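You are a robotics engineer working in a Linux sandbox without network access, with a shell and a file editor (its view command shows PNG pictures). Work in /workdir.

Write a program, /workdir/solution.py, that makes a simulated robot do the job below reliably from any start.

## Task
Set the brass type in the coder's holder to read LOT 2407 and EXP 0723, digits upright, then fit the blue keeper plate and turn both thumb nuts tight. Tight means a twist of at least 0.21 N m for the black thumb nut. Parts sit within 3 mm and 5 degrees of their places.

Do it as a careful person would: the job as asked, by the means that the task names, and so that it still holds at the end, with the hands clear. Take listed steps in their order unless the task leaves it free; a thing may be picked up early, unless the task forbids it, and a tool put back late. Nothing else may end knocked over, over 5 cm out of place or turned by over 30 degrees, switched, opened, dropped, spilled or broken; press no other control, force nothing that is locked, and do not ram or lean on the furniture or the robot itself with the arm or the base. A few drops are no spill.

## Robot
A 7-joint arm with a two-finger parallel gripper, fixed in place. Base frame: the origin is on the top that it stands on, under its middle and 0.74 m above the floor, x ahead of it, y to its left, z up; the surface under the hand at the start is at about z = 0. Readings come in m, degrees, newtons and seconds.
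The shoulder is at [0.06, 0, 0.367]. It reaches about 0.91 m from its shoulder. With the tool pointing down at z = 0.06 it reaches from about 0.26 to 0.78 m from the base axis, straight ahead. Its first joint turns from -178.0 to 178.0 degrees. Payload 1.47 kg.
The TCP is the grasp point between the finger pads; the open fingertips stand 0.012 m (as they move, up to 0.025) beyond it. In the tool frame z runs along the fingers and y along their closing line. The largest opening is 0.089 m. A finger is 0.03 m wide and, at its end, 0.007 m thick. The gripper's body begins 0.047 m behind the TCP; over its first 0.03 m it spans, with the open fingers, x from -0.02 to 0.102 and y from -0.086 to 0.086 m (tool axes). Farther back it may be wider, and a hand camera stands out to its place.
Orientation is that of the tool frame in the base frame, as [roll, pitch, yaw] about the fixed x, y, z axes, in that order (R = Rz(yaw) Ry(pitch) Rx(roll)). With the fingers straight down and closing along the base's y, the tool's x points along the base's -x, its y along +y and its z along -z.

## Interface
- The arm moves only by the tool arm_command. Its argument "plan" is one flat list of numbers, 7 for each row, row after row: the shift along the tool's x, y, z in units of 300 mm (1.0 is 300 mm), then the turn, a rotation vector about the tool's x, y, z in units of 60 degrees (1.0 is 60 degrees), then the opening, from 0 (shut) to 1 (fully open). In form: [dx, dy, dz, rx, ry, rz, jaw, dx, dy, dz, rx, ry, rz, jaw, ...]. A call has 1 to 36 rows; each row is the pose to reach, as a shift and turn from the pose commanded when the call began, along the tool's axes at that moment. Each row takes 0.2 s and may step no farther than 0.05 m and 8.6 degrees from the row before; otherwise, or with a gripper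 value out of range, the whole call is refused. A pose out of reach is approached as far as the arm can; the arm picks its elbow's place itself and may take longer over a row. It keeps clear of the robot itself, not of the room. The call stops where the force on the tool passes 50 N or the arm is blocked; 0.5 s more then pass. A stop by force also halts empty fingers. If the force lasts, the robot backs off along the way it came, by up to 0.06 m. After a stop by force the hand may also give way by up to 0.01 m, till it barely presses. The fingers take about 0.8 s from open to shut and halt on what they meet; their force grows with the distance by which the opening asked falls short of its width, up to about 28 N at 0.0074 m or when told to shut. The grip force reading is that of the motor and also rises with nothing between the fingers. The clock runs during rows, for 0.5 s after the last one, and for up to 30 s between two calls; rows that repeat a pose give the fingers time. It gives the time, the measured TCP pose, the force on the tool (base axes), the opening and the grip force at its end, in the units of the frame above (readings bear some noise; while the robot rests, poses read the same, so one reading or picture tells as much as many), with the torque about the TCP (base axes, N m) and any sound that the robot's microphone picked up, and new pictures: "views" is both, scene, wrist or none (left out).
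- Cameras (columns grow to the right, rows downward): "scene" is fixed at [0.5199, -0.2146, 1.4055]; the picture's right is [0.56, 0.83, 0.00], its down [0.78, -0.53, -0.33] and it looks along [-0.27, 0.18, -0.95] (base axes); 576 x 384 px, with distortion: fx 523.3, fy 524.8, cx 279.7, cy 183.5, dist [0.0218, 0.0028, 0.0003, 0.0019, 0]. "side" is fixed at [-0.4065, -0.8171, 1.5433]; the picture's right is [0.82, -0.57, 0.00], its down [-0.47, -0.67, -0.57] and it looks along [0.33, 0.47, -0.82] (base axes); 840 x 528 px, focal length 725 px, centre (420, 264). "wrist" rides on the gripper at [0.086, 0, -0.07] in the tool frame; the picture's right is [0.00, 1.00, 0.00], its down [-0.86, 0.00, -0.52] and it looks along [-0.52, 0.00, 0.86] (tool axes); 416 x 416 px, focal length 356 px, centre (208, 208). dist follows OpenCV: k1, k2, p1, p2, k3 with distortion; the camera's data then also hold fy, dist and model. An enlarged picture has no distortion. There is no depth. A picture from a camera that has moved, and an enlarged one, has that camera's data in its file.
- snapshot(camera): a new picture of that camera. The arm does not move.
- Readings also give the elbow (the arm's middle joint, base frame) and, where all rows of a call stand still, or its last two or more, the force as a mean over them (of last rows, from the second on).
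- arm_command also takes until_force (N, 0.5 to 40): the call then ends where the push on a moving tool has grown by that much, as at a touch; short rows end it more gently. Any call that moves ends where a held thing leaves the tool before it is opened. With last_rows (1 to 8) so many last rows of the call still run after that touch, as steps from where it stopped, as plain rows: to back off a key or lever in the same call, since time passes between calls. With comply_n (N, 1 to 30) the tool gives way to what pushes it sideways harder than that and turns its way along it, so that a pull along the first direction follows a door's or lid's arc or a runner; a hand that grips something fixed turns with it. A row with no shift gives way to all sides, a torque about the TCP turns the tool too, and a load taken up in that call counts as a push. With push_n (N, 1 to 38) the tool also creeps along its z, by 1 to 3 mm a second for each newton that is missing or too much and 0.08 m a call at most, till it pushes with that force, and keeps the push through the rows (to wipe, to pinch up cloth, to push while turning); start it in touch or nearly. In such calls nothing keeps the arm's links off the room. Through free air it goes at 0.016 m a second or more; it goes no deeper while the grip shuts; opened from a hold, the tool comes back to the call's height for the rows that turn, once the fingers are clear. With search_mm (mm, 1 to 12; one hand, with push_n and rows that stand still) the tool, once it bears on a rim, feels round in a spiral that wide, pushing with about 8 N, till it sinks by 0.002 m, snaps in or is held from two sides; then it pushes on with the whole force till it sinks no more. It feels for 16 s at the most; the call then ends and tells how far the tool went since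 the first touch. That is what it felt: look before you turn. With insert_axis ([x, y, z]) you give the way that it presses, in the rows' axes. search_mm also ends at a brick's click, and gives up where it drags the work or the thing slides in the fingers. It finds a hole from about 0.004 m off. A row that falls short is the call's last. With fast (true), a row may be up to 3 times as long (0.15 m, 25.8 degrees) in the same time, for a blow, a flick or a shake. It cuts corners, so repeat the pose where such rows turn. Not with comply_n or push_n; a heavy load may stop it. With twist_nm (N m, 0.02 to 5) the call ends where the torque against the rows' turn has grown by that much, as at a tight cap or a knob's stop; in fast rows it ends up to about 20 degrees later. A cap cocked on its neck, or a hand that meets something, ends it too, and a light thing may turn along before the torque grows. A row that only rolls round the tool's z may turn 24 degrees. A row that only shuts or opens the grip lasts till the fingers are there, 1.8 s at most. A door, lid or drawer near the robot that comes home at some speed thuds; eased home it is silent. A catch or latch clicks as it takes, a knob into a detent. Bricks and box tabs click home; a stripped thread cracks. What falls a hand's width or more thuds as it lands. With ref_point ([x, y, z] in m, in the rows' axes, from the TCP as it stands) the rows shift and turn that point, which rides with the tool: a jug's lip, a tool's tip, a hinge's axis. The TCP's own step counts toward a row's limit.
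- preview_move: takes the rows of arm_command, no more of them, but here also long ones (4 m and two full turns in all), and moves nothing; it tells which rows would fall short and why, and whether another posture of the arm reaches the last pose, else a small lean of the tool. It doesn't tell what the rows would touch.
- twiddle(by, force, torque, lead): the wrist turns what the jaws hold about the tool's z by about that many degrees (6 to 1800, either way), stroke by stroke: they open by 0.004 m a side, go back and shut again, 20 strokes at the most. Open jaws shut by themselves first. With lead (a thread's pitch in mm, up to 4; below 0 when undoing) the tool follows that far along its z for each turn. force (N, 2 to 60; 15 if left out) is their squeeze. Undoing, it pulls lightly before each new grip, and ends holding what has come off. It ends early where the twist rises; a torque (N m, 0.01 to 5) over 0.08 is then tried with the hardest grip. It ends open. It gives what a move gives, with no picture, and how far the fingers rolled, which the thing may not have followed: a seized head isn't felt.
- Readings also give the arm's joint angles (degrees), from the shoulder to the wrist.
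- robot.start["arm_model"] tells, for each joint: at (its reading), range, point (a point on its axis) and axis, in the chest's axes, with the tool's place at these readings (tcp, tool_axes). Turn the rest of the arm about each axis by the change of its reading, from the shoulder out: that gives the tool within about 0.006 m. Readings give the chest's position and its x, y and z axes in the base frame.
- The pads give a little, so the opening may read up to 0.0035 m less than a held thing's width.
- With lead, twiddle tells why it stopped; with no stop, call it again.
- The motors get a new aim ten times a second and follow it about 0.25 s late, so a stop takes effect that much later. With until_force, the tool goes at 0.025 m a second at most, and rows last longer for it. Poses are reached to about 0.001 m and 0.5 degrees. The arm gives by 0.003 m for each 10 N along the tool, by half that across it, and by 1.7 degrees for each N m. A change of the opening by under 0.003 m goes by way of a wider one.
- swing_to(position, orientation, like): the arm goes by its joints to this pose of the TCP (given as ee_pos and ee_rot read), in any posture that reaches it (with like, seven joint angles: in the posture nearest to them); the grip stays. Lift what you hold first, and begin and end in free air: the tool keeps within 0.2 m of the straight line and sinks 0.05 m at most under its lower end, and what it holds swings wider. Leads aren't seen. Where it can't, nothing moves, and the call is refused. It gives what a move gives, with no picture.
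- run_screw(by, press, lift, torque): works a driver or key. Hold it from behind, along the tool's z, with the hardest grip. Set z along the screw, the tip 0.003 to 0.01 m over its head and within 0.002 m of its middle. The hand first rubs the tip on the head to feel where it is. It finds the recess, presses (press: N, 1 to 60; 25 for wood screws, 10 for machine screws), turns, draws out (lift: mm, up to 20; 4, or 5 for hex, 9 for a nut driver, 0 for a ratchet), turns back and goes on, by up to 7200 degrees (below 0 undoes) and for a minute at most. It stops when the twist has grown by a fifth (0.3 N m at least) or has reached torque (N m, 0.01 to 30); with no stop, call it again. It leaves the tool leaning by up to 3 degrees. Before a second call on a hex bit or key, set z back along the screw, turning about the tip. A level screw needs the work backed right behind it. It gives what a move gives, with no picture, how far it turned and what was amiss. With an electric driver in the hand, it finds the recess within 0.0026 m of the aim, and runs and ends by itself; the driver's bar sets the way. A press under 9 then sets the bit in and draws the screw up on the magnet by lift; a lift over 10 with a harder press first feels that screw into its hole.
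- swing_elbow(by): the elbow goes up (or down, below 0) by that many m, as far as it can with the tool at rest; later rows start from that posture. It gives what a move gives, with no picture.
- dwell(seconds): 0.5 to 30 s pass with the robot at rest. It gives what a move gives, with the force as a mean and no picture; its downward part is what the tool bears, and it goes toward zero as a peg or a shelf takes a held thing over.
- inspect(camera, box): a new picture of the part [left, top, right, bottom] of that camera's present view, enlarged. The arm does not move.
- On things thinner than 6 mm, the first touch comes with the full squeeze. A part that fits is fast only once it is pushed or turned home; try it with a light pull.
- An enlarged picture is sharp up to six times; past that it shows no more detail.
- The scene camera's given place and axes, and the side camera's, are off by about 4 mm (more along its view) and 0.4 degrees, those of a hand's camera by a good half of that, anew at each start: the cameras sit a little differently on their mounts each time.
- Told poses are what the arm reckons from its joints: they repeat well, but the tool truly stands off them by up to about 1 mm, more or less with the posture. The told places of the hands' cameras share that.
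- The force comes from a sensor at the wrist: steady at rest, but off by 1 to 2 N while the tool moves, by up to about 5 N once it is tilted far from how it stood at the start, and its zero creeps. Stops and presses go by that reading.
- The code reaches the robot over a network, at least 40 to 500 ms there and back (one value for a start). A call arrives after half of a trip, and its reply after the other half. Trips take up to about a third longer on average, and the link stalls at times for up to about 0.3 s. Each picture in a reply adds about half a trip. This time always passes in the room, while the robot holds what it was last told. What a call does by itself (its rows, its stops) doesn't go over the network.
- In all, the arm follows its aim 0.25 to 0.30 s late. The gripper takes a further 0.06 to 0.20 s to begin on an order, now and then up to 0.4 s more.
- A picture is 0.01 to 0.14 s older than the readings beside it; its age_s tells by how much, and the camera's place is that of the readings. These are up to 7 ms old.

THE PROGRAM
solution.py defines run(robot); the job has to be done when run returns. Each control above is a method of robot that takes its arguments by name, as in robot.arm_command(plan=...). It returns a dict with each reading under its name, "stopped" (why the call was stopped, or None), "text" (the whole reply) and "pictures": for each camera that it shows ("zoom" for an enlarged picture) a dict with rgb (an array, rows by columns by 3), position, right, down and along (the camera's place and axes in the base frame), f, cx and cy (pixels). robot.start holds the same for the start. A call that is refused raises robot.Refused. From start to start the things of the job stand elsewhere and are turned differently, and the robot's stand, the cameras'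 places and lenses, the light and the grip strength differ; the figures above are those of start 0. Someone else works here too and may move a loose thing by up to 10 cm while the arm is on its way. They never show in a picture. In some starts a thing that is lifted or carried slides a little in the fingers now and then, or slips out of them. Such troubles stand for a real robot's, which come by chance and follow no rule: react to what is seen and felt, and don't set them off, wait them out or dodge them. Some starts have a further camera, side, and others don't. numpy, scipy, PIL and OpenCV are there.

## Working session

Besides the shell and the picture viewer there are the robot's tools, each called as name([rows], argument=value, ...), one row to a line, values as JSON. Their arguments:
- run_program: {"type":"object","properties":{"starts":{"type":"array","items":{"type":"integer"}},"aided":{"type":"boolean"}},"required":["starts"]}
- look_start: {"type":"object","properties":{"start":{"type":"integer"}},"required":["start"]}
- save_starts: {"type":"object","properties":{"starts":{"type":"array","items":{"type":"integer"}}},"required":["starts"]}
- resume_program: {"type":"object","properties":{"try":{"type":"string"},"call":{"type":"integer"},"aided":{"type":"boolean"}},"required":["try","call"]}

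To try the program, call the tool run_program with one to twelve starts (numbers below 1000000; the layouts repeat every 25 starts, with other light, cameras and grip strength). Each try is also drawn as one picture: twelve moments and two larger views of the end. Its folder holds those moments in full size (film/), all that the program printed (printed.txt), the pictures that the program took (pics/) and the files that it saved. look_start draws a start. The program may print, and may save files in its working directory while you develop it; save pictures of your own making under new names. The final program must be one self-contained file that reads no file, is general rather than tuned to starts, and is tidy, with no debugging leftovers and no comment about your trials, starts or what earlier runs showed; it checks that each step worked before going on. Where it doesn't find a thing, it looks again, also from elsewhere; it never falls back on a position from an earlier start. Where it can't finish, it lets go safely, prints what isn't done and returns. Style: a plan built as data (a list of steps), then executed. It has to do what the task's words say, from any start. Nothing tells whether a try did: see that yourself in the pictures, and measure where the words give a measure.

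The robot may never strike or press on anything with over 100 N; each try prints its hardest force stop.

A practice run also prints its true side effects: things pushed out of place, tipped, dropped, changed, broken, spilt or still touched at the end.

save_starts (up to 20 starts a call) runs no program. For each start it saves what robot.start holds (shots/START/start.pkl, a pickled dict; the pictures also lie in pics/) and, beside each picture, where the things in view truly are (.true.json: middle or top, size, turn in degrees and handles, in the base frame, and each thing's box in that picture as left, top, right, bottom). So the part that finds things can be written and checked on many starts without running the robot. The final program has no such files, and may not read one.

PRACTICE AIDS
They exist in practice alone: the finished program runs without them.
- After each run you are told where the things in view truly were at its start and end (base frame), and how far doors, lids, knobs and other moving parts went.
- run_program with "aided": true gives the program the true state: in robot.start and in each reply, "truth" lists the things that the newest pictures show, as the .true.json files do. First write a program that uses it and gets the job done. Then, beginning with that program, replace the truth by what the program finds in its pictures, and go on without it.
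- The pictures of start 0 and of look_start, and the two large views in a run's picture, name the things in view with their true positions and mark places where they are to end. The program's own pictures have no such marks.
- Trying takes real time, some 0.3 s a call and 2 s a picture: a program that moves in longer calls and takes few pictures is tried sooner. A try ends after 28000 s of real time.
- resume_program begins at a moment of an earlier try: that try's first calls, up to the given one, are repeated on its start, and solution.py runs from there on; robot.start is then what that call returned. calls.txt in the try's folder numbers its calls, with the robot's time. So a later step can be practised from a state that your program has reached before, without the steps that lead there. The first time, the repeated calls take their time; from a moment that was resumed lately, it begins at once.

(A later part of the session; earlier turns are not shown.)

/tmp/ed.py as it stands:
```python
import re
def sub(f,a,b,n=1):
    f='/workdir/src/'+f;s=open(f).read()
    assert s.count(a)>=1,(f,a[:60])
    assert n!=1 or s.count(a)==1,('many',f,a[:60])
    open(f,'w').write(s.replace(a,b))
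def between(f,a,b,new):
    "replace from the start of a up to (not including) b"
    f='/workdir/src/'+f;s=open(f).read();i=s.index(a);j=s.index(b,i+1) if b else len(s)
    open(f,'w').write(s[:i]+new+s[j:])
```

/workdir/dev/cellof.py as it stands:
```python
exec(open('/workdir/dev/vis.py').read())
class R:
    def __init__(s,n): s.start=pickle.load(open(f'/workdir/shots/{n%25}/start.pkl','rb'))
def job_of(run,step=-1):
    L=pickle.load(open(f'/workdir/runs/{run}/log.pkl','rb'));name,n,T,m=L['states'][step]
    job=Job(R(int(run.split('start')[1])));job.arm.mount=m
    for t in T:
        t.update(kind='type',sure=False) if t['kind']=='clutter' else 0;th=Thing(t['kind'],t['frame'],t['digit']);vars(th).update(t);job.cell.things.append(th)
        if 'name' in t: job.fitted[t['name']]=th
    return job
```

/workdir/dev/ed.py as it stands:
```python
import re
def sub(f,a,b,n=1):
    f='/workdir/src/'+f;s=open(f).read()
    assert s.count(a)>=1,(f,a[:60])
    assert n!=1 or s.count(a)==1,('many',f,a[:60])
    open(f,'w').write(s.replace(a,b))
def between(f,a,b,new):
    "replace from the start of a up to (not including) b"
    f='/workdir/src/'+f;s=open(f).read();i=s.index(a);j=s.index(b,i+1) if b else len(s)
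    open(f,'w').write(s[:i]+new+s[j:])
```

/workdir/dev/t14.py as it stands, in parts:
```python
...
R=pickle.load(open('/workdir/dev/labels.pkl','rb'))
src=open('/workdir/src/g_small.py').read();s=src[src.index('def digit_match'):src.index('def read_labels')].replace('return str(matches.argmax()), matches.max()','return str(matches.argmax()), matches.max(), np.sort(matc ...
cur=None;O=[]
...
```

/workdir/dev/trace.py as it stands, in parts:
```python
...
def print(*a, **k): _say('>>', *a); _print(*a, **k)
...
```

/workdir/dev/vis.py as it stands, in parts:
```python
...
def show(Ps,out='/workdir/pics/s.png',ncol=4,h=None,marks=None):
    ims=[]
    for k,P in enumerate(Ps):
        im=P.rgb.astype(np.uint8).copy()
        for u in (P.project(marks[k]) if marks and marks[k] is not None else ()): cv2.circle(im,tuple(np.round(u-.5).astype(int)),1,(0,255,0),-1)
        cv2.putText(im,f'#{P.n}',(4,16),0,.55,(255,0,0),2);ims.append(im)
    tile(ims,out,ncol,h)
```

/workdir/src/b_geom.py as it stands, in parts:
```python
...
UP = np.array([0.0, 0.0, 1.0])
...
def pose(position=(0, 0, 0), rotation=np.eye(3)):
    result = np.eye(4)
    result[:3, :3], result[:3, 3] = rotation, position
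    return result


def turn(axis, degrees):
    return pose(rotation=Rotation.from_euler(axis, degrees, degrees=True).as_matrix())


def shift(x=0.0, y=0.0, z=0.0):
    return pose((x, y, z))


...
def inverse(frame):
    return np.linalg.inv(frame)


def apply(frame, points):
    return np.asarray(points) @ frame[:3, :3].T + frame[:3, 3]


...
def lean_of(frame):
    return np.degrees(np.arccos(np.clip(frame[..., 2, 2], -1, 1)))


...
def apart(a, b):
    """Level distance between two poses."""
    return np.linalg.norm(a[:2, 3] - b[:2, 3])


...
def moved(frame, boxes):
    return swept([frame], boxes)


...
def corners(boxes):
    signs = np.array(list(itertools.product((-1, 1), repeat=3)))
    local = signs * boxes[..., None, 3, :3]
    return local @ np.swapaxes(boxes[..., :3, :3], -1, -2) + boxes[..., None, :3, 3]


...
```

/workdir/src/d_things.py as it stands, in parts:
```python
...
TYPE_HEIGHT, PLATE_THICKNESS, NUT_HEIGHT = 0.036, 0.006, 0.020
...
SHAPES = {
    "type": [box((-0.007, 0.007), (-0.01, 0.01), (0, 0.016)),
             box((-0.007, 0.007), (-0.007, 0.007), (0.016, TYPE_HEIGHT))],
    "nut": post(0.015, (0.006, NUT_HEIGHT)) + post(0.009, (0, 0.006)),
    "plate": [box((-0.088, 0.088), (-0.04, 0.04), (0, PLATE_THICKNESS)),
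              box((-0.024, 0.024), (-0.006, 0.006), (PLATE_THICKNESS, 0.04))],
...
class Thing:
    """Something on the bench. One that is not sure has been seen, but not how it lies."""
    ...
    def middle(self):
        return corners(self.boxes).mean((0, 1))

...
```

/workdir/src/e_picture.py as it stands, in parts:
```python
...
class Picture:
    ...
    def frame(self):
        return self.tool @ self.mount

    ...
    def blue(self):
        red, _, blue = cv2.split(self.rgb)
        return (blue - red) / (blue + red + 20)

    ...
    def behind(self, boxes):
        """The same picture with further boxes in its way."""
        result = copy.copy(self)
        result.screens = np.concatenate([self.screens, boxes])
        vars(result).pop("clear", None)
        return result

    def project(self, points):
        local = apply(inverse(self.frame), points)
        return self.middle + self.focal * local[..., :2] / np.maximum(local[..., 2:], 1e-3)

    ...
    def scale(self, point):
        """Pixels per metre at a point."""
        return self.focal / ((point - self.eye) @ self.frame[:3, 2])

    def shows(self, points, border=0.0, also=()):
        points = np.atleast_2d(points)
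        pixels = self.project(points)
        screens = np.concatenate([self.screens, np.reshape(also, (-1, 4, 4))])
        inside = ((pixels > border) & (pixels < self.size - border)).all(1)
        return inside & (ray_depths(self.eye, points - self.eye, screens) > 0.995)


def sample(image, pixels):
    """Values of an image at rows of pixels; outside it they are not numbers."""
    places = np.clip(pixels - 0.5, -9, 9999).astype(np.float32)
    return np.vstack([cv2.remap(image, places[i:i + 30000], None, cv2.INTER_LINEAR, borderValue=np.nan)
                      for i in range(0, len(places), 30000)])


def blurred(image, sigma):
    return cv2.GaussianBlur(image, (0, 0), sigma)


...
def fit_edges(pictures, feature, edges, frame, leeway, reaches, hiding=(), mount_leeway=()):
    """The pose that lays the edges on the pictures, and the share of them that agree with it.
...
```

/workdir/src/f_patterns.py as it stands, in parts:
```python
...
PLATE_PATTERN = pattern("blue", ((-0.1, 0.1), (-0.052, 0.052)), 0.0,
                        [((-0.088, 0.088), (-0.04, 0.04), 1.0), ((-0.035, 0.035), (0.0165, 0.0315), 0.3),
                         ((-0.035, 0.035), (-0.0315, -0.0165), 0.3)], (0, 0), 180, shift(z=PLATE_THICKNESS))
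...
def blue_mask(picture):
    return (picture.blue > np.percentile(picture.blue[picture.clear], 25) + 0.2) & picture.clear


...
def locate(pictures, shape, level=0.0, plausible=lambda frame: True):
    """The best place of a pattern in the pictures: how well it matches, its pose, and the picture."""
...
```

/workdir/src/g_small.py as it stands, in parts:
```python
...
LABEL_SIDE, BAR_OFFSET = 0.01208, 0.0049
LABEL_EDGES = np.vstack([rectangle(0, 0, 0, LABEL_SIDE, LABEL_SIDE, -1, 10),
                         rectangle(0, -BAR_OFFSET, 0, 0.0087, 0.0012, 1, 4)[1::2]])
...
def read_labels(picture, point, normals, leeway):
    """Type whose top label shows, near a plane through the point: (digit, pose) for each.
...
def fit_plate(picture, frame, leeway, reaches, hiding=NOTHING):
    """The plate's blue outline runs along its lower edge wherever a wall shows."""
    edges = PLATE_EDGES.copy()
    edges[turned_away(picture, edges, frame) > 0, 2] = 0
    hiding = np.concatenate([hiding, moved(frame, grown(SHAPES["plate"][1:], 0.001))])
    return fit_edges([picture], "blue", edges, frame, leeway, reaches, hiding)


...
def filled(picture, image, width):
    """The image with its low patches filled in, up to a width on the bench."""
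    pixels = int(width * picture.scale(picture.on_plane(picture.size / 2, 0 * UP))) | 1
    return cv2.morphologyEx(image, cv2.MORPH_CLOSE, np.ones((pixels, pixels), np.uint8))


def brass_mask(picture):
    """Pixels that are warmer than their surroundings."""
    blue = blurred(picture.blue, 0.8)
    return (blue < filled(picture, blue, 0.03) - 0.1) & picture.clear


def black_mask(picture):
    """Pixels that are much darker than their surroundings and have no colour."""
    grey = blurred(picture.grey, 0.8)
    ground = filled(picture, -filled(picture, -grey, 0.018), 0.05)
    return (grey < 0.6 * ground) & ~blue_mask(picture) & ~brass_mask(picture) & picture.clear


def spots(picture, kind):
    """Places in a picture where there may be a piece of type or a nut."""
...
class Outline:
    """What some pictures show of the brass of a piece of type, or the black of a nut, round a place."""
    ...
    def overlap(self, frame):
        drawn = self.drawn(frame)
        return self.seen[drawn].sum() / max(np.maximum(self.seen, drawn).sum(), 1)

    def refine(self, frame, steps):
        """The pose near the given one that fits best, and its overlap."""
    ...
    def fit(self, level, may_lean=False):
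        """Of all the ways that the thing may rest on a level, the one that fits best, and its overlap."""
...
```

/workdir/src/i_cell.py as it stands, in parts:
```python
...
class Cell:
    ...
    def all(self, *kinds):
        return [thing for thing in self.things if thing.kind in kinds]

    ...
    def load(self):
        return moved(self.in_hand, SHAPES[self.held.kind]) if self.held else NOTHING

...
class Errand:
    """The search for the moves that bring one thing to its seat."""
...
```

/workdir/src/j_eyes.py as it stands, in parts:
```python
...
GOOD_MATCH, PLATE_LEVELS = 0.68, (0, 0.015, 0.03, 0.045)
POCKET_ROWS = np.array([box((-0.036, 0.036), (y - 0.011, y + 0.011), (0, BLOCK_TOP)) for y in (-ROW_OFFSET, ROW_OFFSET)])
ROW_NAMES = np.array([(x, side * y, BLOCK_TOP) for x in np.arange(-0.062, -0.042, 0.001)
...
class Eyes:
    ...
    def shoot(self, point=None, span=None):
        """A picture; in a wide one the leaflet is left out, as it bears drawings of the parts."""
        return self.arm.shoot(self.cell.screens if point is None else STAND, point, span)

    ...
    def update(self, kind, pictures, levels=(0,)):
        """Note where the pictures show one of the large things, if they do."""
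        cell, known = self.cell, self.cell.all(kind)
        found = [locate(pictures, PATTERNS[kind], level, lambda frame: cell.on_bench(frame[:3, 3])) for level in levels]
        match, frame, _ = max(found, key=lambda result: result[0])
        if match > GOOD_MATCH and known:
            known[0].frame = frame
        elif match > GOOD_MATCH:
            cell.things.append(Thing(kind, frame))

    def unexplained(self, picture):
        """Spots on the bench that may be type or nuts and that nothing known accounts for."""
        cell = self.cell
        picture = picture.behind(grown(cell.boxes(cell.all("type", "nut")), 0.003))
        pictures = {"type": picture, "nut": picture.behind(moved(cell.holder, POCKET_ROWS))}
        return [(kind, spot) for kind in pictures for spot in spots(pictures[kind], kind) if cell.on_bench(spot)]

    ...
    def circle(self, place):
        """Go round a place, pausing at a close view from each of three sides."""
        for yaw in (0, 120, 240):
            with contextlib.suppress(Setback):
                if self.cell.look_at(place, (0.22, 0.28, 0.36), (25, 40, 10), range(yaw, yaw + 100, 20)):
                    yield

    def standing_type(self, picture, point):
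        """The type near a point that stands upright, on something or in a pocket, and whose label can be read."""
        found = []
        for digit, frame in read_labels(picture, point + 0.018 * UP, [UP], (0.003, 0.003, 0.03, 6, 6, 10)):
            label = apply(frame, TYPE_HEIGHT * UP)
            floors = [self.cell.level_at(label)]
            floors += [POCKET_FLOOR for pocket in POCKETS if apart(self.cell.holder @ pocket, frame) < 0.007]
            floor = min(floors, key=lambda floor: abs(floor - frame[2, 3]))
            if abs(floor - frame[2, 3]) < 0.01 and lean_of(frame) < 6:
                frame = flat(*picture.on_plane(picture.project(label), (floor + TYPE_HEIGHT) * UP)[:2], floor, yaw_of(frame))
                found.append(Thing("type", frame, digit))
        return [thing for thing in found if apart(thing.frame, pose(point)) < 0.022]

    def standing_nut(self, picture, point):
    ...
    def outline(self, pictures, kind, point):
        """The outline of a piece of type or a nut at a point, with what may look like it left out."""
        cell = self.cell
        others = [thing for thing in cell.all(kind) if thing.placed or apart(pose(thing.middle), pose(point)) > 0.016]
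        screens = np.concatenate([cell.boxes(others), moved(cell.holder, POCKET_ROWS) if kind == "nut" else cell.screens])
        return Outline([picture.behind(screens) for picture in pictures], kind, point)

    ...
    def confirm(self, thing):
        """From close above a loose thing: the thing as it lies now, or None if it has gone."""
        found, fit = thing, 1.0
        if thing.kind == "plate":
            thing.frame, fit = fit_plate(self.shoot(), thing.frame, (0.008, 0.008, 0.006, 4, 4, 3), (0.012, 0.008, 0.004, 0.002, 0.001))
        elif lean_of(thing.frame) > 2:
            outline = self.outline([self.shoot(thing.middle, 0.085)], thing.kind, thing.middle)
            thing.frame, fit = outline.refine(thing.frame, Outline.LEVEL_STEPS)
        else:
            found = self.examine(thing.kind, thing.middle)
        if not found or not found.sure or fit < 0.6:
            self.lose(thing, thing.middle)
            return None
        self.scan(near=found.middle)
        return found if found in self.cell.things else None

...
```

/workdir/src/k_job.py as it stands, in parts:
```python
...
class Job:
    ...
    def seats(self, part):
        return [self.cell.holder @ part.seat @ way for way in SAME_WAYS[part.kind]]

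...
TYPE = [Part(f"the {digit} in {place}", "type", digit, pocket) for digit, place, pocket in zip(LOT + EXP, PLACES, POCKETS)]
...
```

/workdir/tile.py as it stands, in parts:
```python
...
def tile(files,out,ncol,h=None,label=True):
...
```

View /workdir/pics/s.png

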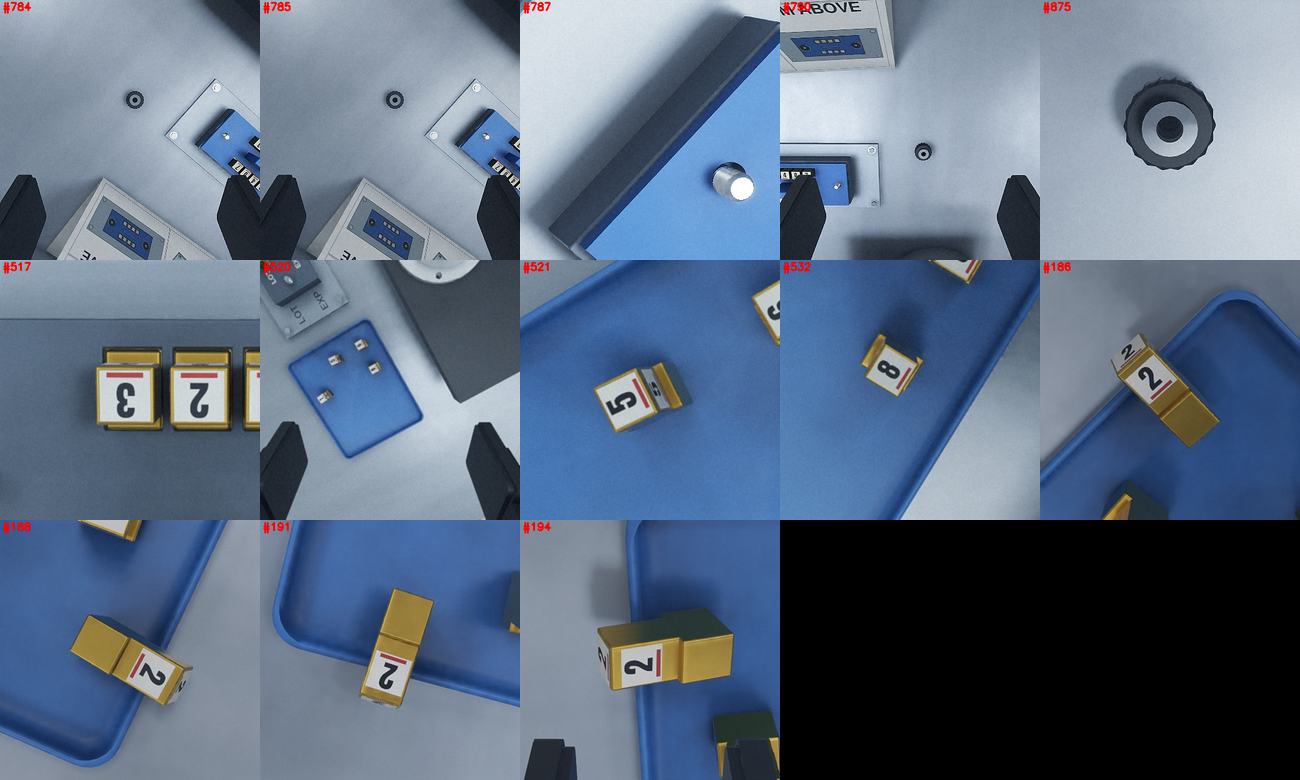

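```bash
cd /workdir; cat src/f_patterns.py; sed -n 95,171p src/e_picture.py; cat > dev/t15.py <<'E'
exec(open('/workdir/dev/cellof.py').read())
job=job_of('031_start6');P,S=load('031_start6');cell=job.cell
pt=np.array([.326,.029,.012]);ims=[]
for p in [p for p in P if p.n in (785,790)]+P[267:270]:
    u=p.project(pt).astype(int);r=int(.03*p.scale(pt));sl=np.s_[max(0,u[1]-r):u[1]+r,max(0,u[0]-r):u[0]+r]
    grey=blurred(p.grey,.8);ground=filled(p,-filled(p,-grey,.018),.05)
    for im in (p.rgb,255*black_mask(p),255*(grey<.6*ground),255*brass_mask(p),255*blue_mask(p)):
        im=im[sl].astype(np.uint8);im=im if im.ndim==3 else np.dstack([im]*3);ims.append(cv2.resize(im,(200,200),interpolation=cv2.INTER_NEAREST))
    f,ov=job.eyes.outline([p],'nut',pt).fit(0);print(p.n,ov,f is not None and lean_of(f))
tile(ims,'pics/s.png',5,180)
E
python3 -W ignore dev/t15.py
```

```text
# ------------------------------------------------------------------ finding the large things

Pattern = namedtuple("Pattern", "feature points values anchor yaws")


def pattern(feature, area, ground, patches, anchor, yaws, frame):
    """Points spread evenly over an area, each with the value of the last patch that covers it."""
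    count = 610
    spread = np.stack([(np.arange(count) * 377 % count + 0.5) / count, (np.arange(count) + 0.5) / count], 1)
    low, high = np.array(area).T
    points = low + spread * (high - low)
    values = np.full(count, float(ground))
    for x, y, value in patches:
        values[(points[:, 0] > x[0]) & (points[:, 0] < x[1]) & (points[:, 1] > y[0]) & (points[:, 1] < y[1])] = value
    order = np.random.default_rng(0).permutation(count)
    points = apply(frame, np.pad(points, ((0, 0), (0, 1))))
    return Pattern(feature, points[order], values[order], apply(frame, (*anchor, 0)), np.arange(0, yaws, 10))


HOLDER_PATTERN = pattern("grey", ((-0.1, 0.1), (-0.05, 0.05)), 1.0,
                         [((-0.09, 0.09), (-0.042, 0.042), 0.65), ((-0.035, 0.035), (0.0135, 0.0345), 0.15),
                          ((-0.035, 0.035), (-0.0345, -0.0135), 0.15)], (0, ROW_OFFSET), 360, shift(z=BLOCK_TOP))
PLATE_PATTERN = pattern("blue", ((-0.1, 0.1), (-0.052, 0.052)), 0.0,
                        [((-0.088, 0.088), (-0.04, 0.04), 1.0), ((-0.035, 0.035), (0.0165, 0.0315), 0.3),
                         ((-0.035, 0.035), (-0.0315, -0.0165), 0.3)], (0, 0), 180, shift(z=PLATE_THICKNESS))
TRAY_PATTERN = pattern("blue", ((-0.13, 0.13), (-0.11, 0.11)), 0.0,
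                       [((-0.1075, 0.1075), (-0.0875, 0.0875), 1.0)], (0, 0), 180, shift(z=0.012))
LEAFLET_PATTERN = pattern("blue", ((-0.12, 0.205), (0.02, 0.24)), 0.0,
                          [((0.055, 0.195), (0.034, 0.1), 0.25), ((0.081, 0.168), (0.047, 0.089), 1.0),
                           ((-0.064, -0.024), (0.072, 0.101), 0.8), ((-0.024, 0.014), (0.064, 0.094), 0.8),
                           ((0.124, 0.174), (0.2, 0.221), 1.0)], (0.125, 0.068), 360, SHEET)


def dark_mask(picture):
    return (picture.grey < 0.45 * np.median(picture.grey[picture.clear])) & picture.clear


def blue_mask(picture):
    return (picture.blue > np.percentile(picture.blue[picture.clear], 25) + 0.2) & picture.clear


def pattern_scores(picture, image, shape, places, count):
    """How well the pattern matches with its anchor at each place (x, y, yaw)."""
    x, y, z = (shape.points[:count] - shape.anchor * (1, 1, 0)).T
    cos, sin = np.cos(np.radians(places[:, 2:])), np.sin(np.radians(places[:, 2:]))
    points = np.stack(np.broadcast_arrays(places[:, :1] + cos * x - sin * y, places[:, 1:2] + sin * x + cos * y, z), -1)
    match, share = likeness(sample(image, picture.project(points)), shape.values[:count])
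    return np.where(share > 0.55, match * share ** 0.25, -1)


def locate(pictures, shape, level=0.0, plausible=lambda frame: True):
    """The best place of a pattern in the pictures: how well it matches, its pose, and the picture."""
    shape = shape._replace(points=shape.points + level * UP, anchor=shape.anchor + level * UP)
    steps = np.array(list(itertools.product((-1, 0, 1), repeat=3))) * (0.004, 0.004, 3.0)
    best = (-1.0, None, None)
    for picture in pictures:
        mask = dark_mask(picture) if shape.feature == "grey" else blue_mask(picture)
        spots = picture.on_plane(np.argwhere(mask)[:, ::-1] + 0.5, shape.anchor)[:, :2]
        spots = np.unique(np.round(spots[np.linalg.norm(spots, axis=1) < WORK_RADIUS] / 0.01), axis=0) * 0.01
        if not len(spots):
            continue
        feature = getattr(picture, shape.feature)
        rough, sharp = (np.where(picture.clear, blurred(feature, s), np.nan).astype(np.float32) for s in (2.0, 0.8))
        places = np.column_stack([np.repeat(spots, len(shape.yaws), 0), np.tile(shape.yaws, len(spots))])
        scores = pattern_scores(picture, rough, shape, places, 60)
        places = places[np.argsort(-scores)[:400]]
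        for place in places[np.argsort(-pattern_scores(picture, rough, shape, places, None))[:4]]:
            for size in (1, 1, 1, 0.5, 0.5, 0.5, 0.25, 0.25, 0.12):
                scores = pattern_scores(picture, sharp, shape, place + size * steps, None)
                place = place + size * steps[scores.argmax()]
            frame = flat(*place[:2], level, place[2]) @ shift(*-shape.anchor[:2])
            if scores.max() > best[0] and plausible(frame):
                best = (scores.max(), frame, picture)
    return best
    mean, wanted_mean = rows.sum(1) / count, known @ wanted / count
    spread = ((rows ** 2).sum(1) / count - mean ** 2) * (known @ wanted ** 2 / count - wanted_mean ** 2)
    return (rows @ wanted / count - mean * wanted_mean) / np.sqrt(np.maximum(spread, 1e-9)), count / len(wanted)


def blobs(mask):
    """The pixels of each connected patch of a mask."""
    labels, _ = ndimage.label(mask, np.ones((3, 3)))
    return [np.stack(where[::-1], 1) + 0.5 for where in ndimage.value_indices(labels, ignore_value=0).values()]


# ------------------------------------------------------------------ fitting edges

def rectangle(x, y, z, width, length, rise, count=6):
    """Edge points with their normals; the picture rises outward (1) or inward (-1) there."""
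    spread = np.linspace(-0.36, 0.36, count)
    return np.array([row for side in (-1, 1) for t in spread for row in
                     ((x + side * width / 2, y + t * length, z, side * rise, 0, 0),
                      (x + t * width, y + side * length / 2, z, 0, side * rise, 0))])


def circle(x, y, z, radius, rise, count=24):
    return np.array([(x + radius * np.cos(a), y + radius * np.sin(a), z, rise * np.cos(a), rise * np.sin(a), 0)
                     for a in np.linspace(0, 2 * np.pi, count, endpoint=False)])


def trace(picture, image, edges, frame, reach, hiding):
    """Where the edges show: which of them were found, their pixels and the ways across them."""
    points, normals = apply(frame, edges[:, :3]), edges[:, 3:] @ frame[:3, :3].T
    pixels = picture.project(points)
    across = unit(picture.project(points + 1e-4 * np.cross(normals, frame[:3, 2])) - pixels)[:, ::-1] * (1, -1)
    span = ((picture.project(points + reach * normals) - pixels) * across).sum(1)
    step = across * (np.sign(span) * np.maximum(np.abs(span), 2.5) / 12)[:, None]
    profile = sample(image, pixels[:, None] + np.arange(-16, 17)[:, None] * step[:, None])
    slope = ndimage.gaussian_filter1d(profile, 1.0, axis=1, order=1)[:, 3:-3]
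    seen = np.isfinite(slope).all(1) & picture.shows(points, also=hiding)
    slope = np.nan_to_num(slope)
    peak = np.clip(slope.argmax(1), 1, 25)
    before, top, after = (slope[np.arange(len(peak)), peak + k] for k in (-1, 0, 1))
    offset = peak - 13 + np.clip(0.5 * (before - after) / (before - 2 * top + after - 1e-9), -1, 1)
    found = seen & (top >= np.maximum(before, after)) & (top > 0)
    if found.any():
        found &= top > 0.2 * np.median(top[found])
    return found, pixels + offset[:, None] * step, across, seen


def fit_edges(pictures, feature, edges, frame, leeway, reaches, hiding=(), mount_leeway=()):
    """The pose that lays the edges on the pictures, and the share of them that agree with it.

    leeway is the doubt about the first guess, along and about its axes. With mount_leeway
    the camera's place on the hand is fitted too.
    """
    images = [blurred(getattr(picture, feature), 0.8) for picture in pictures]
    mounts = [picture.mount for picture in pictures]
    doubt = np.concatenate([leeway, mount_leeway]).reshape(-1, 6) * np.repeat([1, np.pi / 180], 3)

    def placed(values):
        steps = values.reshape(-1, 6) * doubt
        if len(steps) > 1:
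            for picture, mount in zip(pictures, mounts):
                picture.mount = mount @ nudge(steps[1])
        return frame @ nudge(steps[0])

    def misses(values):
        points = apply(placed(values), edges[:, :3])
        return np.concatenate([((picture.project(points) - pixels) * across).sum(1)[found]
                               for picture, (found, pixels, across, _) in zip(pictures, traces)])

    values = np.zeros(doubt.size)
    for reach in reaches:
        current = placed(values)
        traces = [trace(picture, image, edges, current, reach, hiding) for picture, image in zip(pictures, images)]
        slack = max(0.7, 0.25 * reach * max(picture.scale(current[:3, 3]) for picture in pictures))
        weight = slack * np.sqrt(30 / len(edges))
        values = least_squares(lambda v: np.append(weight * np.arcsinh(misses(v) / slack), v), values, max_nfev=15).x
    agreeing = (np.abs(misses(values)) < 1.5 * slack).sum()
    return placed(values), agreeing / max(sum(seen.sum() for *_, seen in traces), len(edges) / 4)
785 0.67279285 180.0
790 0.56419444 180.0
870 0.7144957 179.99999914622634
872 0.6023771 179.99999914622634
875 0.4727155 89.99999999999999
```

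View /workdir/pics/s.png

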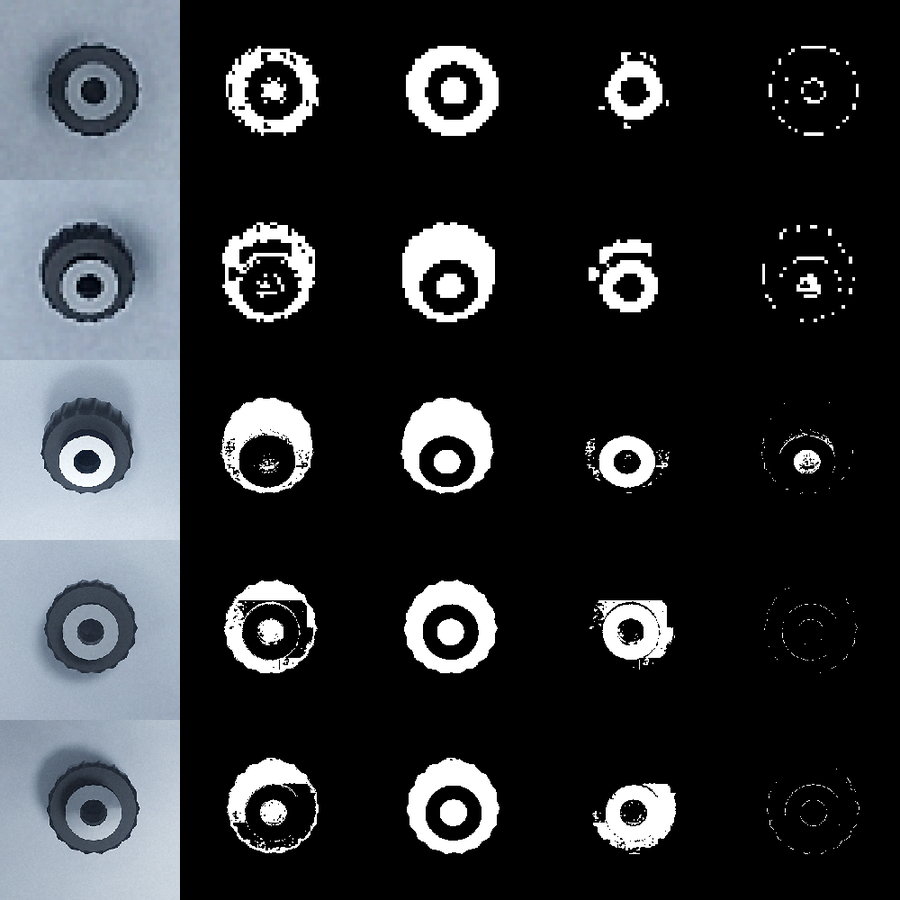

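```bash
cd /workdir; cat > dev/t15.py <<'E'
exec(open('/workdir/dev/cellof.py').read())
for n in (0,1,3,5,6,8,12,13,14,16,18,19):
    run=f'031_start{n}';job=job_of(run,1);P,S=load(run);cell=job.cell;N=[p for p in P if p.n<=S[1][1]]
    v={'nut':[],'plate':[],'bench':[],'tray':[]};sh=[]
    for p in N:
        p.mount=job.arm.mount;b=blurred(p.blue,1.2)
        for k,pts in [('nut',apply(t.frame,circle(0,0,.02,.009,1)[:,:3])) for t in cell.all('nut')]+[('plate',apply(t.frame,[(x,0,.006) for x in(-.05,.05)])) for t in cell.all('plate')]+[('tray',apply(t.frame,[(x,y,.004) for x in(-.09,.09) for y in(-.07,.07)])) for t in cell.all('tray')]:
            ok=p.shows(pts,3)
            if ok.any(): v[k]+=list(sample(b,p.project(pts[ok])[None])[0])
        if p.focal<400:
            v['bench'].append(np.percentile(p.blue[p.clear],25))
            m,F,_=locate([p.behind(cell.screens)],PLATE_PATTERN) if p.shows(cell.all('plate')[0].middle)[0] else (0,0,0)
            if m>.68: sh.append((round(float(m),2),round(float(fit_plate(p,F,(.004,.004,.008,4,4,3),(.008,.005,.003))[1]),2)))
    print(n,{k:np.percentile(x,(2,98)).round(2).tolist() for k,x in v.items() if x},sh)
job=job_of('031_start8',1);P,S=load('031_start8');p=[p for p in P if p.n==520][0]
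for l in PLATE_LEVELS:
    m,F,_=locate([p],PLATE_PATTERN,l);print(l,m,fit_plate(p,F,(.004,.004,.008,4,4,3),(.008,.005,.003))[1])
E
python3 -W ignore dev/t15.py
```

```text
0 {'nut': [0.1, 0.13], 'plate': [0.43, 0.46], 'bench': [0.03, 0.06], 'tray': [0.29, 0.4]} [(0.89, 0.99), (0.93, 0.99), (0.92, 0.97), (0.81, 0.92)]
1 {'nut': [0.08, 0.12], 'plate': [0.42, 0.44], 'bench': [0.01, 0.05], 'tray': [0.25, 0.41]} [(0.71, 0.44), (0.85, 0.95)]
3 {'nut': [0.09, 0.16], 'plate': [0.44, 0.47], 'bench': [0.04, 0.07], 'tray': [0.28, 0.43]} [(0.93, 0.96)]
5 {'nut': [0.07, 0.14], 'plate': [0.41, 0.44], 'bench': [0.01, 0.03], 'tray': [0.11, 0.37]} [(0.94, 1.0), (0.95, 0.99)]
6 {'nut': [0.12, 0.16], 'plate': [0.43, 0.48], 'bench': [0.05, 0.09], 'tray': [0.28, 0.43]} [(0.95, 0.99), (0.95, 0.99), (0.95, 1.0), (0.95, 0.99), (0.88, 0.97), (0.95, 0.97)]
8 {'nut': [0.13, 0.16], 'plate': [0.42, 0.48], 'bench': [0.05, 0.09], 'tray': [0.3, 0.43]} [(0.89, 0.99), (0.93, 0.97), (0.82, 0.97), (0.92, 0.91)]
12 {'nut': [0.12, 0.14], 'plate': [0.38, 0.48], 'bench': [0.03, 0.08], 'tray': [0.33, 0.43]} [(0.91, 0.87), (0.94, 0.97), (0.8, 0.97)]
13 {'nut': [0.11, 0.14], 'plate': [0.43, 0.47], 'bench': [0.04, 0.07], 'tray': [0.26, 0.39]} [(0.94, 0.99), (0.93, 1.0), (0.93, 1.0), (0.94, 1.0), (0.88, 0.97), (0.89, 1.0), (0.93, 1.0)]
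14 {'nut': [0.09, 0.11], 'plate': [0.38, 0.43], 'bench': [0.01, 0.05], 'tray': [0.13, 0.43]} [(0.83, 0.88), (0.93, 0.96)]
16 {'nut': [0.12, 0.15], 'plate': [0.43, 0.47], 'bench': [0.05, 0.1], 'tray': [0.34, 0.45]} [(0.83, 0.98)]
18 {'nut': [0.15, 0.17], 'plate': [0.42, 0.49], 'bench': [0.06, 0.1], 'tray': [0.33, 0.45]} [(0.94, 0.99), (0.95, 0.99), (0.81, 0.99), (0.89, 0.92), (0.95, 0.98)]
19 {'nut': [0.1, 0.14], 'plate': [0.43, 0.47], 'bench': [0.03, 0.06], 'tray': [0.07, 0.39]} [(0.86, 0.98), (0.94, 0.98), (0.93, 0.94)]
0 0.667090884217169 0.4225352112676056
0.015 0.6472485175122207 0.4225352112676056
0.03 0.593781488855057 0.4154929577464789
0.045 0.5398100514979272 0.34507042253521125
```

```bash
cd /workdir; python3 - <<'E'
exec(open('dev/ed.py').read())
sub('g_small.py','''    return (grey < 0.6 * ground) & ~blue_mask(picture) & ~brass_mask(picture) & picture.clear''','''    return (grey < 0.6 * ground) & (np.abs(blurred(picture.blue, 1.5) - 0.12) < 0.16) & picture.clear''')
between('j_eyes.py','        match, frame, _ = max(found','    def unexplained','''        match, frame, picture = max(found, key=lambda result: result[0])
        if match < GOOD_MATCH or kind == "plate" and fit_plate(picture, frame, *ROUGH_PLATE_FIT)[1] < 0.7:
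            return
        if known:
            known[0].frame = frame
        else:
            cell.things.append(Thing(kind, frame))

''')
sub('j_eyes.py','''fit_plate(self.shoot(), thing.frame, (0.008, 0.008, 0.006, 4, 4, 3), (0.012, 0.008, 0.004, 0.002, 0.001))''','''fit_plate(self.shoot(), thing.frame, (0.008, 0.008, 0.006, 4, 4, 3), (0.012, 0.008, 0.004, 0.002, 0.001))''')
sub('j_eyes.py','''POCKET_ROWS =''','''ROUGH_PLATE_FIT = (0.004, 0.004, 0.008, 4, 4, 3), (0.008, 0.005, 0.003)
POCKET_ROWS =''')
E
cat > dev/t15.py <<'E'
exec(open('/workdir/dev/cellof.py').read())
FRONT=shift(0,-.007,.027)@turn('x',90)
def both(job,p,th):
    o=job.eyes.outline([p],'type',th.middle)
    return o.overlap(th.frame),o.overlap(th.frame@shift(z=TYPE_HEIGHT)@inverse(FRONT))
for n in map(int,sys.argv[1:]):
    run=f'031_start{n}';job=job_of(run,1);P,S=load(run);cell=job.cell;D=[]
    for p in [p for p in P if p.n<=S[1][1] and p.focal>400][5:]:
        p.mount=job.arm.mount
        for t in cell.all('type'):
            if t.sure and lean_of(t.frame)<2 and np.linalg.norm(p.project(t.middle)-p.size/2)<40:
                for th in job.eyes.standing_type(p,t.middle)[:1]: D.append(both(job,p,th))
    print(n,' '.join(f'{a:.2f}/{b:.2f}' for a,b in D))
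job=job_of('031_start16',1);P,S=load('031_start16');job.cell.things=[t for t in job.cell.things if t.digit!='2']
for i in range(70,130):
    if P[i].focal>400:
        for th in job.eyes.standing_type(P[i],np.array([.41,.022,.022])): print(i,th.digit,np.round(both(job,P[i],th),2),end='; ')
job=job_of('031_start6');P,S=load('031_start6');cell=job.cell;pt=np.array([.326,.029,.012])
for p in [p for p in P if p.n in (785,790)]+P[267:270]:
    f,ov=job.eyes.outline([p],'nut',pt).fit(0);print(p.n,ov,f is not None and lean_of(f),[s.round(3) for s in spots(p,'nut')])
E
python3 -W ignore dev/t15.py 0 1 3 5 6 8 12 13 14 16 18 19
```

```text
0 0.74/0.24 0.51/0.24 0.55/0.14 0.30/0.19 0.37/0.22 0.36/0.25 0.35/0.12 0.31/0.27 0.89/0.20 0.84/0.18 0.80/0.21
1 0.49/0.23 0.48/0.13 0.60/0.15 0.71/0.18 0.67/0.16 0.57/0.27 0.45/0.21 0.58/0.11 0.40/0.14 0.70/0.13 0.70/0.21
3 0.66/0.24 0.72/0.19 0.62/0.17 0.65/0.18 0.33/0.24 0.37/0.13 0.35/0.14 0.47/0.16
5 0.75/0.24 0.54/0.15 0.72/0.16 0.42/0.15 0.38/0.17 0.41/0.14 0.25/0.11 0.74/0.21 0.69/0.22 0.63/0.15 0.52/0.24
6 0.56/0.16 0.70/0.15 0.75/0.26 0.75/0.25 0.74/0.24 0.31/0.18 0.45/0.13 0.82/0.21 0.57/0.21 0.55/0.15
8 0.73/0.19 0.47/0.23 0.56/0.32 0.74/0.24 0.58/0.27 0.39/0.19 0.47/0.28 0.75/0.14 0.79/0.18 0.58/0.13 0.68/0.22
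12 0.62/0.20 0.41/0.20 0.57/0.21 0.53/0.22 0.60/0.28 0.81/0.16 0.77/0.27 0.72/0.19 0.69/0.23 0.76/0.19 0.54/0.27
13 0.77/0.21 0.26/0.18 0.14/0.11 0.48/0.22 0.39/0.18 0.17/0.14 0.11/0.15 0.78/0.16 0.44/0.21 0.57/0.28 0.80/0.20 0.53/0.22
14 0.61/0.25 0.58/0.21 0.47/0.40 0.80/0.22 0.72/0.40 0.88/0.20 0.52/0.31 0.73/0.21 0.46/0.21 0.75/0.19
16 0.75/0.24 0.71/0.27 0.62/0.29 0.66/0.18 0.76/0.18 0.66/0.18 0.68/0.18 0.77/0.27 0.78/0.25 0.74/0.23
18 0.60/0.16 0.61/0.16 0.57/0.16 0.56/0.18 0.48/0.21 0.37/0.22 0.63/0.35 0.75/0.21 0.67/0.22 0.79/0.21 0.61/0.23
19 0.79/0.13 0.77/0.17 0.15/0.17 0.34/0.21 0.35/0.18 0.61/0.17 0.42/0.13 0.48/0.24 0.82/0.20 0.36/0.13
74 2 [0.17 0.45]; 81 2 [0.1  0.34]; 84 2 [0.12 0.39]; 94 2 [0.13 0.42]; 106 2 [0.2  0.49]; 113 2 [0.1  0.34]; 116 2 [0.12 0.39]; 126 2 [0.14 0.45]; 785 0.78536594 179.99999914622634 [array([0.325, 0.028, 0.018]), array([0.275, 0.158, 0.018])]
790 0.76838166 179.99999914622634 [array([0.333, 0.03 , 0.018]), array([0.292, 0.17 , 0.018])]
870 0.77013063 179.99999914622634 [array([0.326, 0.036, 0.018])]
872 0.8110111 180.0 [array([0.324, 0.031, 0.018])]
875 0.8039342 180.0 [array([0.324, 0.026, 0.018])]
```

```bash
cd /workdir; python3 - <<'E'
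exec(open('dev/ed.py').read())
sub('j_eyes.py','''        return [thing for thing in found if apart(thing.frame, pose(point)) < 0.022]
''','''        return [thing for thing in found if apart(thing.frame, pose(point)) < 0.022 and not self.on_its_back(picture, thing)]

    def on_its_back(self, picture, thing):
        """Whether the brass shows that the label which was read is the one on the front."""
        outline = self.outline([picture], "type", thing.middle)
        return outline.overlap(thing.frame @ shift(z=TYPE_HEIGHT) @ inverse(FRONT_LABEL)) > outline.overlap(thing.frame) + 0.14
''')
sub('g_small.py','''LABEL_EDGES =''','''FRONT_LABEL = shift(0, -0.007, 0.027) @ turn("x", 90)
LABEL_EDGES =''')
E
cat > dev/t15.py <<'E'
exec(open('/workdir/dev/cellof.py').read())
job=job_of('031_start16',1);P,S=load('031_start16');cell=job.cell;cell.things=[t for t in cell.things if t.digit!='2']
pt=np.array([.412,.021,.022])
for I in ([72,73,74],[82,83,84]):
    print([job.eyes.standing_type(P[i],pt) for i in I])
    t=time.time();o=job.eyes.outline([P[i] for i in I],'type',pt-.008*UP);f,ov=o.fit(.004);h,ov2=o.fit(.004,True)
    print(I,[(round(v,2),x[2,:3].round(2),Thing('type',x).middle.round(3)) for x,v in((f,ov),(h,ov2))],time.time()-t)
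    th=Thing('type',h);cell.things.append(th);t=time.time();m=Errand(cell,th,job.seats(TYPE[0])).move
    print(m and (180-lean_of(m.taking.tool),m.taking.awkward,lean_of(m.aside)),time.time()-t);cell.things.remove(th)
    print(job.eyes.outline([P[77]],'type',th.middle).refine(h,Outline.LEVEL_STEPS)[1],P[77].n)
show([P[i] for i in I],marks=[corners(th.boxes).reshape(-1,3)]*3,ncol=3)
E
python3 -W ignore dev/t15.py
```

```text
[[], [], []]
[72, 73, 74] [(np.float32(0.59), array([1., 0., 0.]), array([0.414, 0.021, 0.011])), (np.float32(0.59), array([0.97, 0.04, 0.23]), array([0.414, 0.021, 0.02 ]))] 6.58665919303894
(np.float64(26.802094177809835), np.int64(0), np.float64(0.0)) 0.9847872257232666
0.0 198
[[], [], []]
[82, 83, 84] [(np.float32(0.55), array([-1.,  0.,  0.]), array([0.405, 0.025, 0.011])), (np.float32(0.56), array([-0.78,  0.19, -0.6 ]), array([0.413, 0.021, 0.027]))] 5.965821981430054
(np.float64(29.51651812705248), np.int64(0), np.float64(89.99999999999999)) 0.9244904518127441
0.0 198
```

View /workdir/pics/s.png

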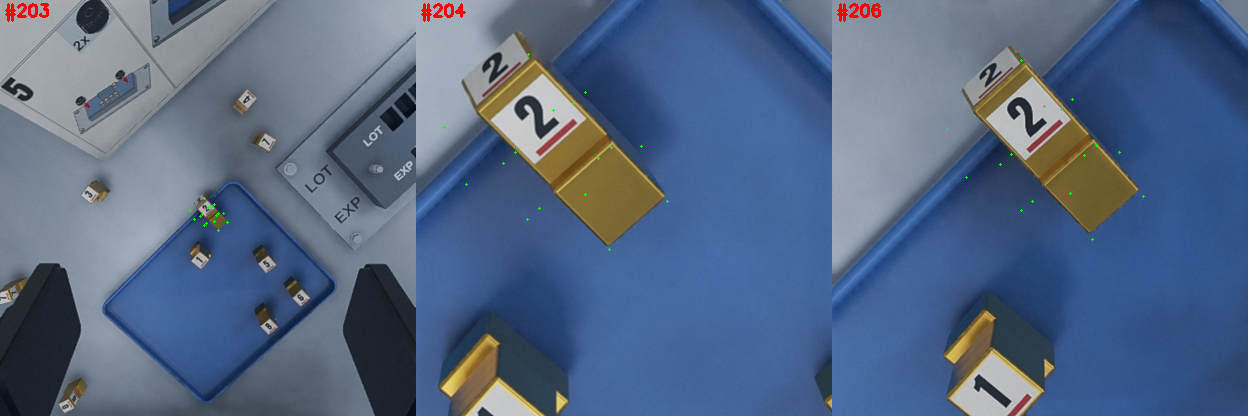

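```bash
cd /workdir; cat > dev/t15.py <<'E'
exec(open('/workdir/dev/cellof.py').read())
job=job_of('031_start16',1);P,S=load('031_start16');cell=job.cell;cell.things=[t for t in cell.things if t.digit!='2']
pt=np.array([.412,.021,.022]);I=[72,73,74];Q=[P[i] for i in I]
for p in Q:
  for d,F in read_labels(p,pt+.006*UP,[UP],(.003,.003,.03,25,25,10)):
    L,sh=fit_edges(Q,'pale',LABEL_EDGES,F@shift(z=.036),(.004,.004,.01,20,20,10),(.003,.0015,.0008,.0004))
    T=L@inverse(FRONT_LABEL);o=job.eyes.outline(Q,'type',pt-.008*UP)
    print(d,round(sh,2),T[2,:3].round(2),Thing('type',T).middle,o.overlap(T),o.refine(T,Outline.STEPS)[1])
    if sh>.7:B=T
ims=[]
for p in Q: ims+=[p.rgb.astype(np.uint8),np.dstack([255*brass_mask(p)]*3).astype(np.uint8)]
for k,p in enumerate(Q):
    for u in p.project(corners(moved(B,SHAPES['type'])).reshape(-1,3)):
        for j in(0,1):cv2.circle(ims[2*k+j],tuple(np.round(u).astype(int)),3,(0,255,0),-1)
tile(ims,'pics/s.png',6,210)
E
python3 -W ignore dev/t15.py
```

```text
2 0.89 [-0.02 -0.96  0.28] [0.4145 0.0199 0.0186] 0.5188862 0.53382754
2 0.91 [-0.02 -0.96  0.28] [0.4145 0.0199 0.0186] 0.5189666 0.53399056
2 0.92 [-0.02 -0.96  0.28] [0.4145 0.0199 0.0186] 0.5175385 0.5344575
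```

View /workdir/pics/s.png

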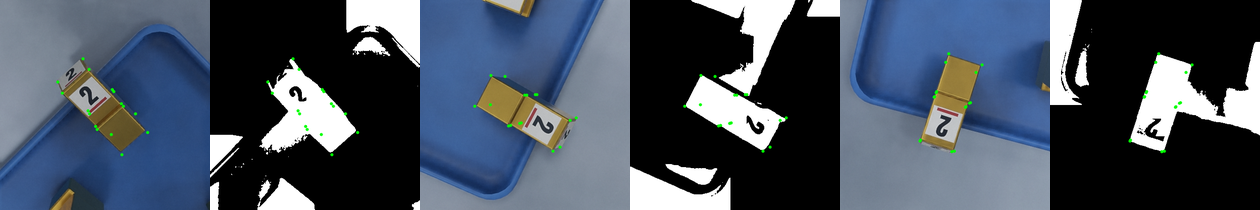

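```bash
cd /workdir; cat > dev/t15.py <<'E'
exec(open('/workdir/dev/cellof.py').read())
_bm=brass_mask;CAP=[9]
def brass_mask(p): return _bm(p)&(blurred(p.blue,.8)<CAP[0])
caps=(9,.06,.02,-.01,-.04,-.08)
for n in map(int,sys.argv[1:]):
    run=f'031_start{n}';job=job_of(run,1);P,S=load(run);cell=job.cell;D={0:[],1:[]}
    for p in [p for p in P if p.n<=S[1][1] and p.focal>400][5:]:
        p.mount=job.arm.mount
        for t in cell.all('type'):
            if t.sure and np.linalg.norm(p.project(t.middle)-p.size/2)<40:
                r=[]
                for CAP[0] in caps: r.append(job.eyes.outline([p],'type',t.middle).overlap(t.frame))
                D[int(t.frame[2,3]>.002)].append(r)
    print(n,[np.mean(d,0).round(2) for d in D.values()],[np.min(d,0).round(2) for d in D.values()])
job=job_of('031_start16',1);P,S=load('031_start16');cell=job.cell;cell.things=[t for t in cell.things if t.digit!='2']
pt=np.array([.412,.021,.022]);Q=P[72:75]
for CAP[0] in caps:
    h,v=job.eyes.outline(Q,'type',pt-.008*UP).fit(.004,True);print(CAP,v,h[2,:3],Thing('type',h).middle)
E
python3 -W ignore dev/t15.py 0 1 5 6 13 14 16 18 19
```

```text
0 [array([0.72, 0.72, 0.72, 0.73, 0.73, 0.7 ], dtype=float32), array([0.34, 0.33, 0.33, 0.43, 0.43, 0.41], dtype=float32)] [array([0.51, 0.51, 0.51, 0.51, 0.51, 0.45], dtype=float32), array([0.3 , 0.29, 0.29, 0.37, 0.36, 0.35], dtype=float32)]
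1 [array([0.61, 0.61, 0.61, 0.61, 0.61, 0.59], dtype=float32), array([0.55, 0.39, 0.35, 0.37, 0.37, 0.35], dtype=float32)] [array([0.49, 0.49, 0.49, 0.49, 0.49, 0.46], dtype=float32), array([0.4 , 0.3 , 0.28, 0.24, 0.21, 0.2 ], dtype=float32)]
5 [array([0.66, 0.66, 0.66, 0.66, 0.66, 0.65], dtype=float32), array([0.36, 0.41, 0.42, 0.42, 0.52, 0.5 ], dtype=float32)] [array([0.52, 0.52, 0.52, 0.52, 0.52, 0.52], dtype=float32), array([0.25, 0.38, 0.38, 0.37, 0.44, 0.4 ], dtype=float32)]
6 [array([0.68, 0.68, 0.68, 0.7 , 0.68, 0.66], dtype=float32), array([0.37, 0.3 , 0.3 , 0.35, 0.34, 0.32], dtype=float32)] [array([0.55, 0.55, 0.55, 0.56, 0.5 , 0.46], dtype=float32), array([0.31, 0.27, 0.26, 0.3 , 0.29, 0.26], dtype=float32)]
13 [array([0.65, 0.65, 0.65, 0.66, 0.66, 0.59], dtype=float32), array([0.26, 0.35, 0.35, 0.46, 0.45, 0.43], dtype=float32)] [array([0.44, 0.44, 0.44, 0.44, 0.44, 0.43], dtype=float32), array([0.11, 0.28, 0.27, 0.35, 0.34, 0.32], dtype=float32)]
14 [array([0.68, 0.68, 0.68, 0.68, 0.71, 0.66], dtype=float32), array([0.62, 0.28, 0.27, 0.28, 0.29, 0.27], dtype=float32)] [array([0.47, 0.47, 0.47, 0.47, 0.47, 0.44], dtype=float32), array([0.52, 0.22, 0.22, 0.21, 0.24, 0.23], dtype=float32)]
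16 [array([0.75, 0.75, 0.75, 0.78, 0.78, 0.72], dtype=float32), array([0.76, 0.54, 0.52, 0.53, 0.52, 0.5 ], dtype=float32)] [array([0.72, 0.72, 0.72, 0.73, 0.73, 0.47], dtype=float32), array([0.62, 0.24, 0.18, 0.18, 0.18, 0.17], dtype=float32)]
18 [array([0.64, 0.65, 0.68, 0.66, 0.62, 0.54], dtype=float32), array([0.54, 0.34, 0.41, 0.41, 0.4 , 0.38], dtype=float32)] [array([0.47, 0.56, 0.6 , 0.47, 0.42, 0.35], dtype=float32), array([0.37, 0.31, 0.34, 0.33, 0.32, 0.31], dtype=float32)]
19 [array([0.69, 0.69, 0.69, 0.69, 0.69, 0.69], dtype=float32), array([0.32, 0.32, 0.32, 0.4 , 0.39, 0.38], dtype=float32)] [array([0.48, 0.48, 0.48, 0.49, 0.49, 0.48], dtype=float32), array([0.15, 0.23, 0.22, 0.27, 0.26, 0.25], dtype=float32)]
[9] 0.5921471 [0.9726 0.0374 0.2295] [0.4137 0.0209 0.02  ]
[0.06] 0.7566478 [ 0.      0.9945 -0.1045] [0.4149 0.0203 0.0138]
[0.02] 0.7466139 [ 0.      0.9945 -0.1045] [0.4155 0.021  0.0138]
[-0.01] 0.6997934 [-0.0609 -0.9884  0.1395] [0.4136 0.0193 0.0198]
[-0.04] 0.69189066 [-0.0567 -0.9975  0.0411] [0.4133 0.019  0.0198]
[-0.08] 0.6945474 [-0.003  -0.9904  0.1385] [0.4139 0.0191 0.0193]
```

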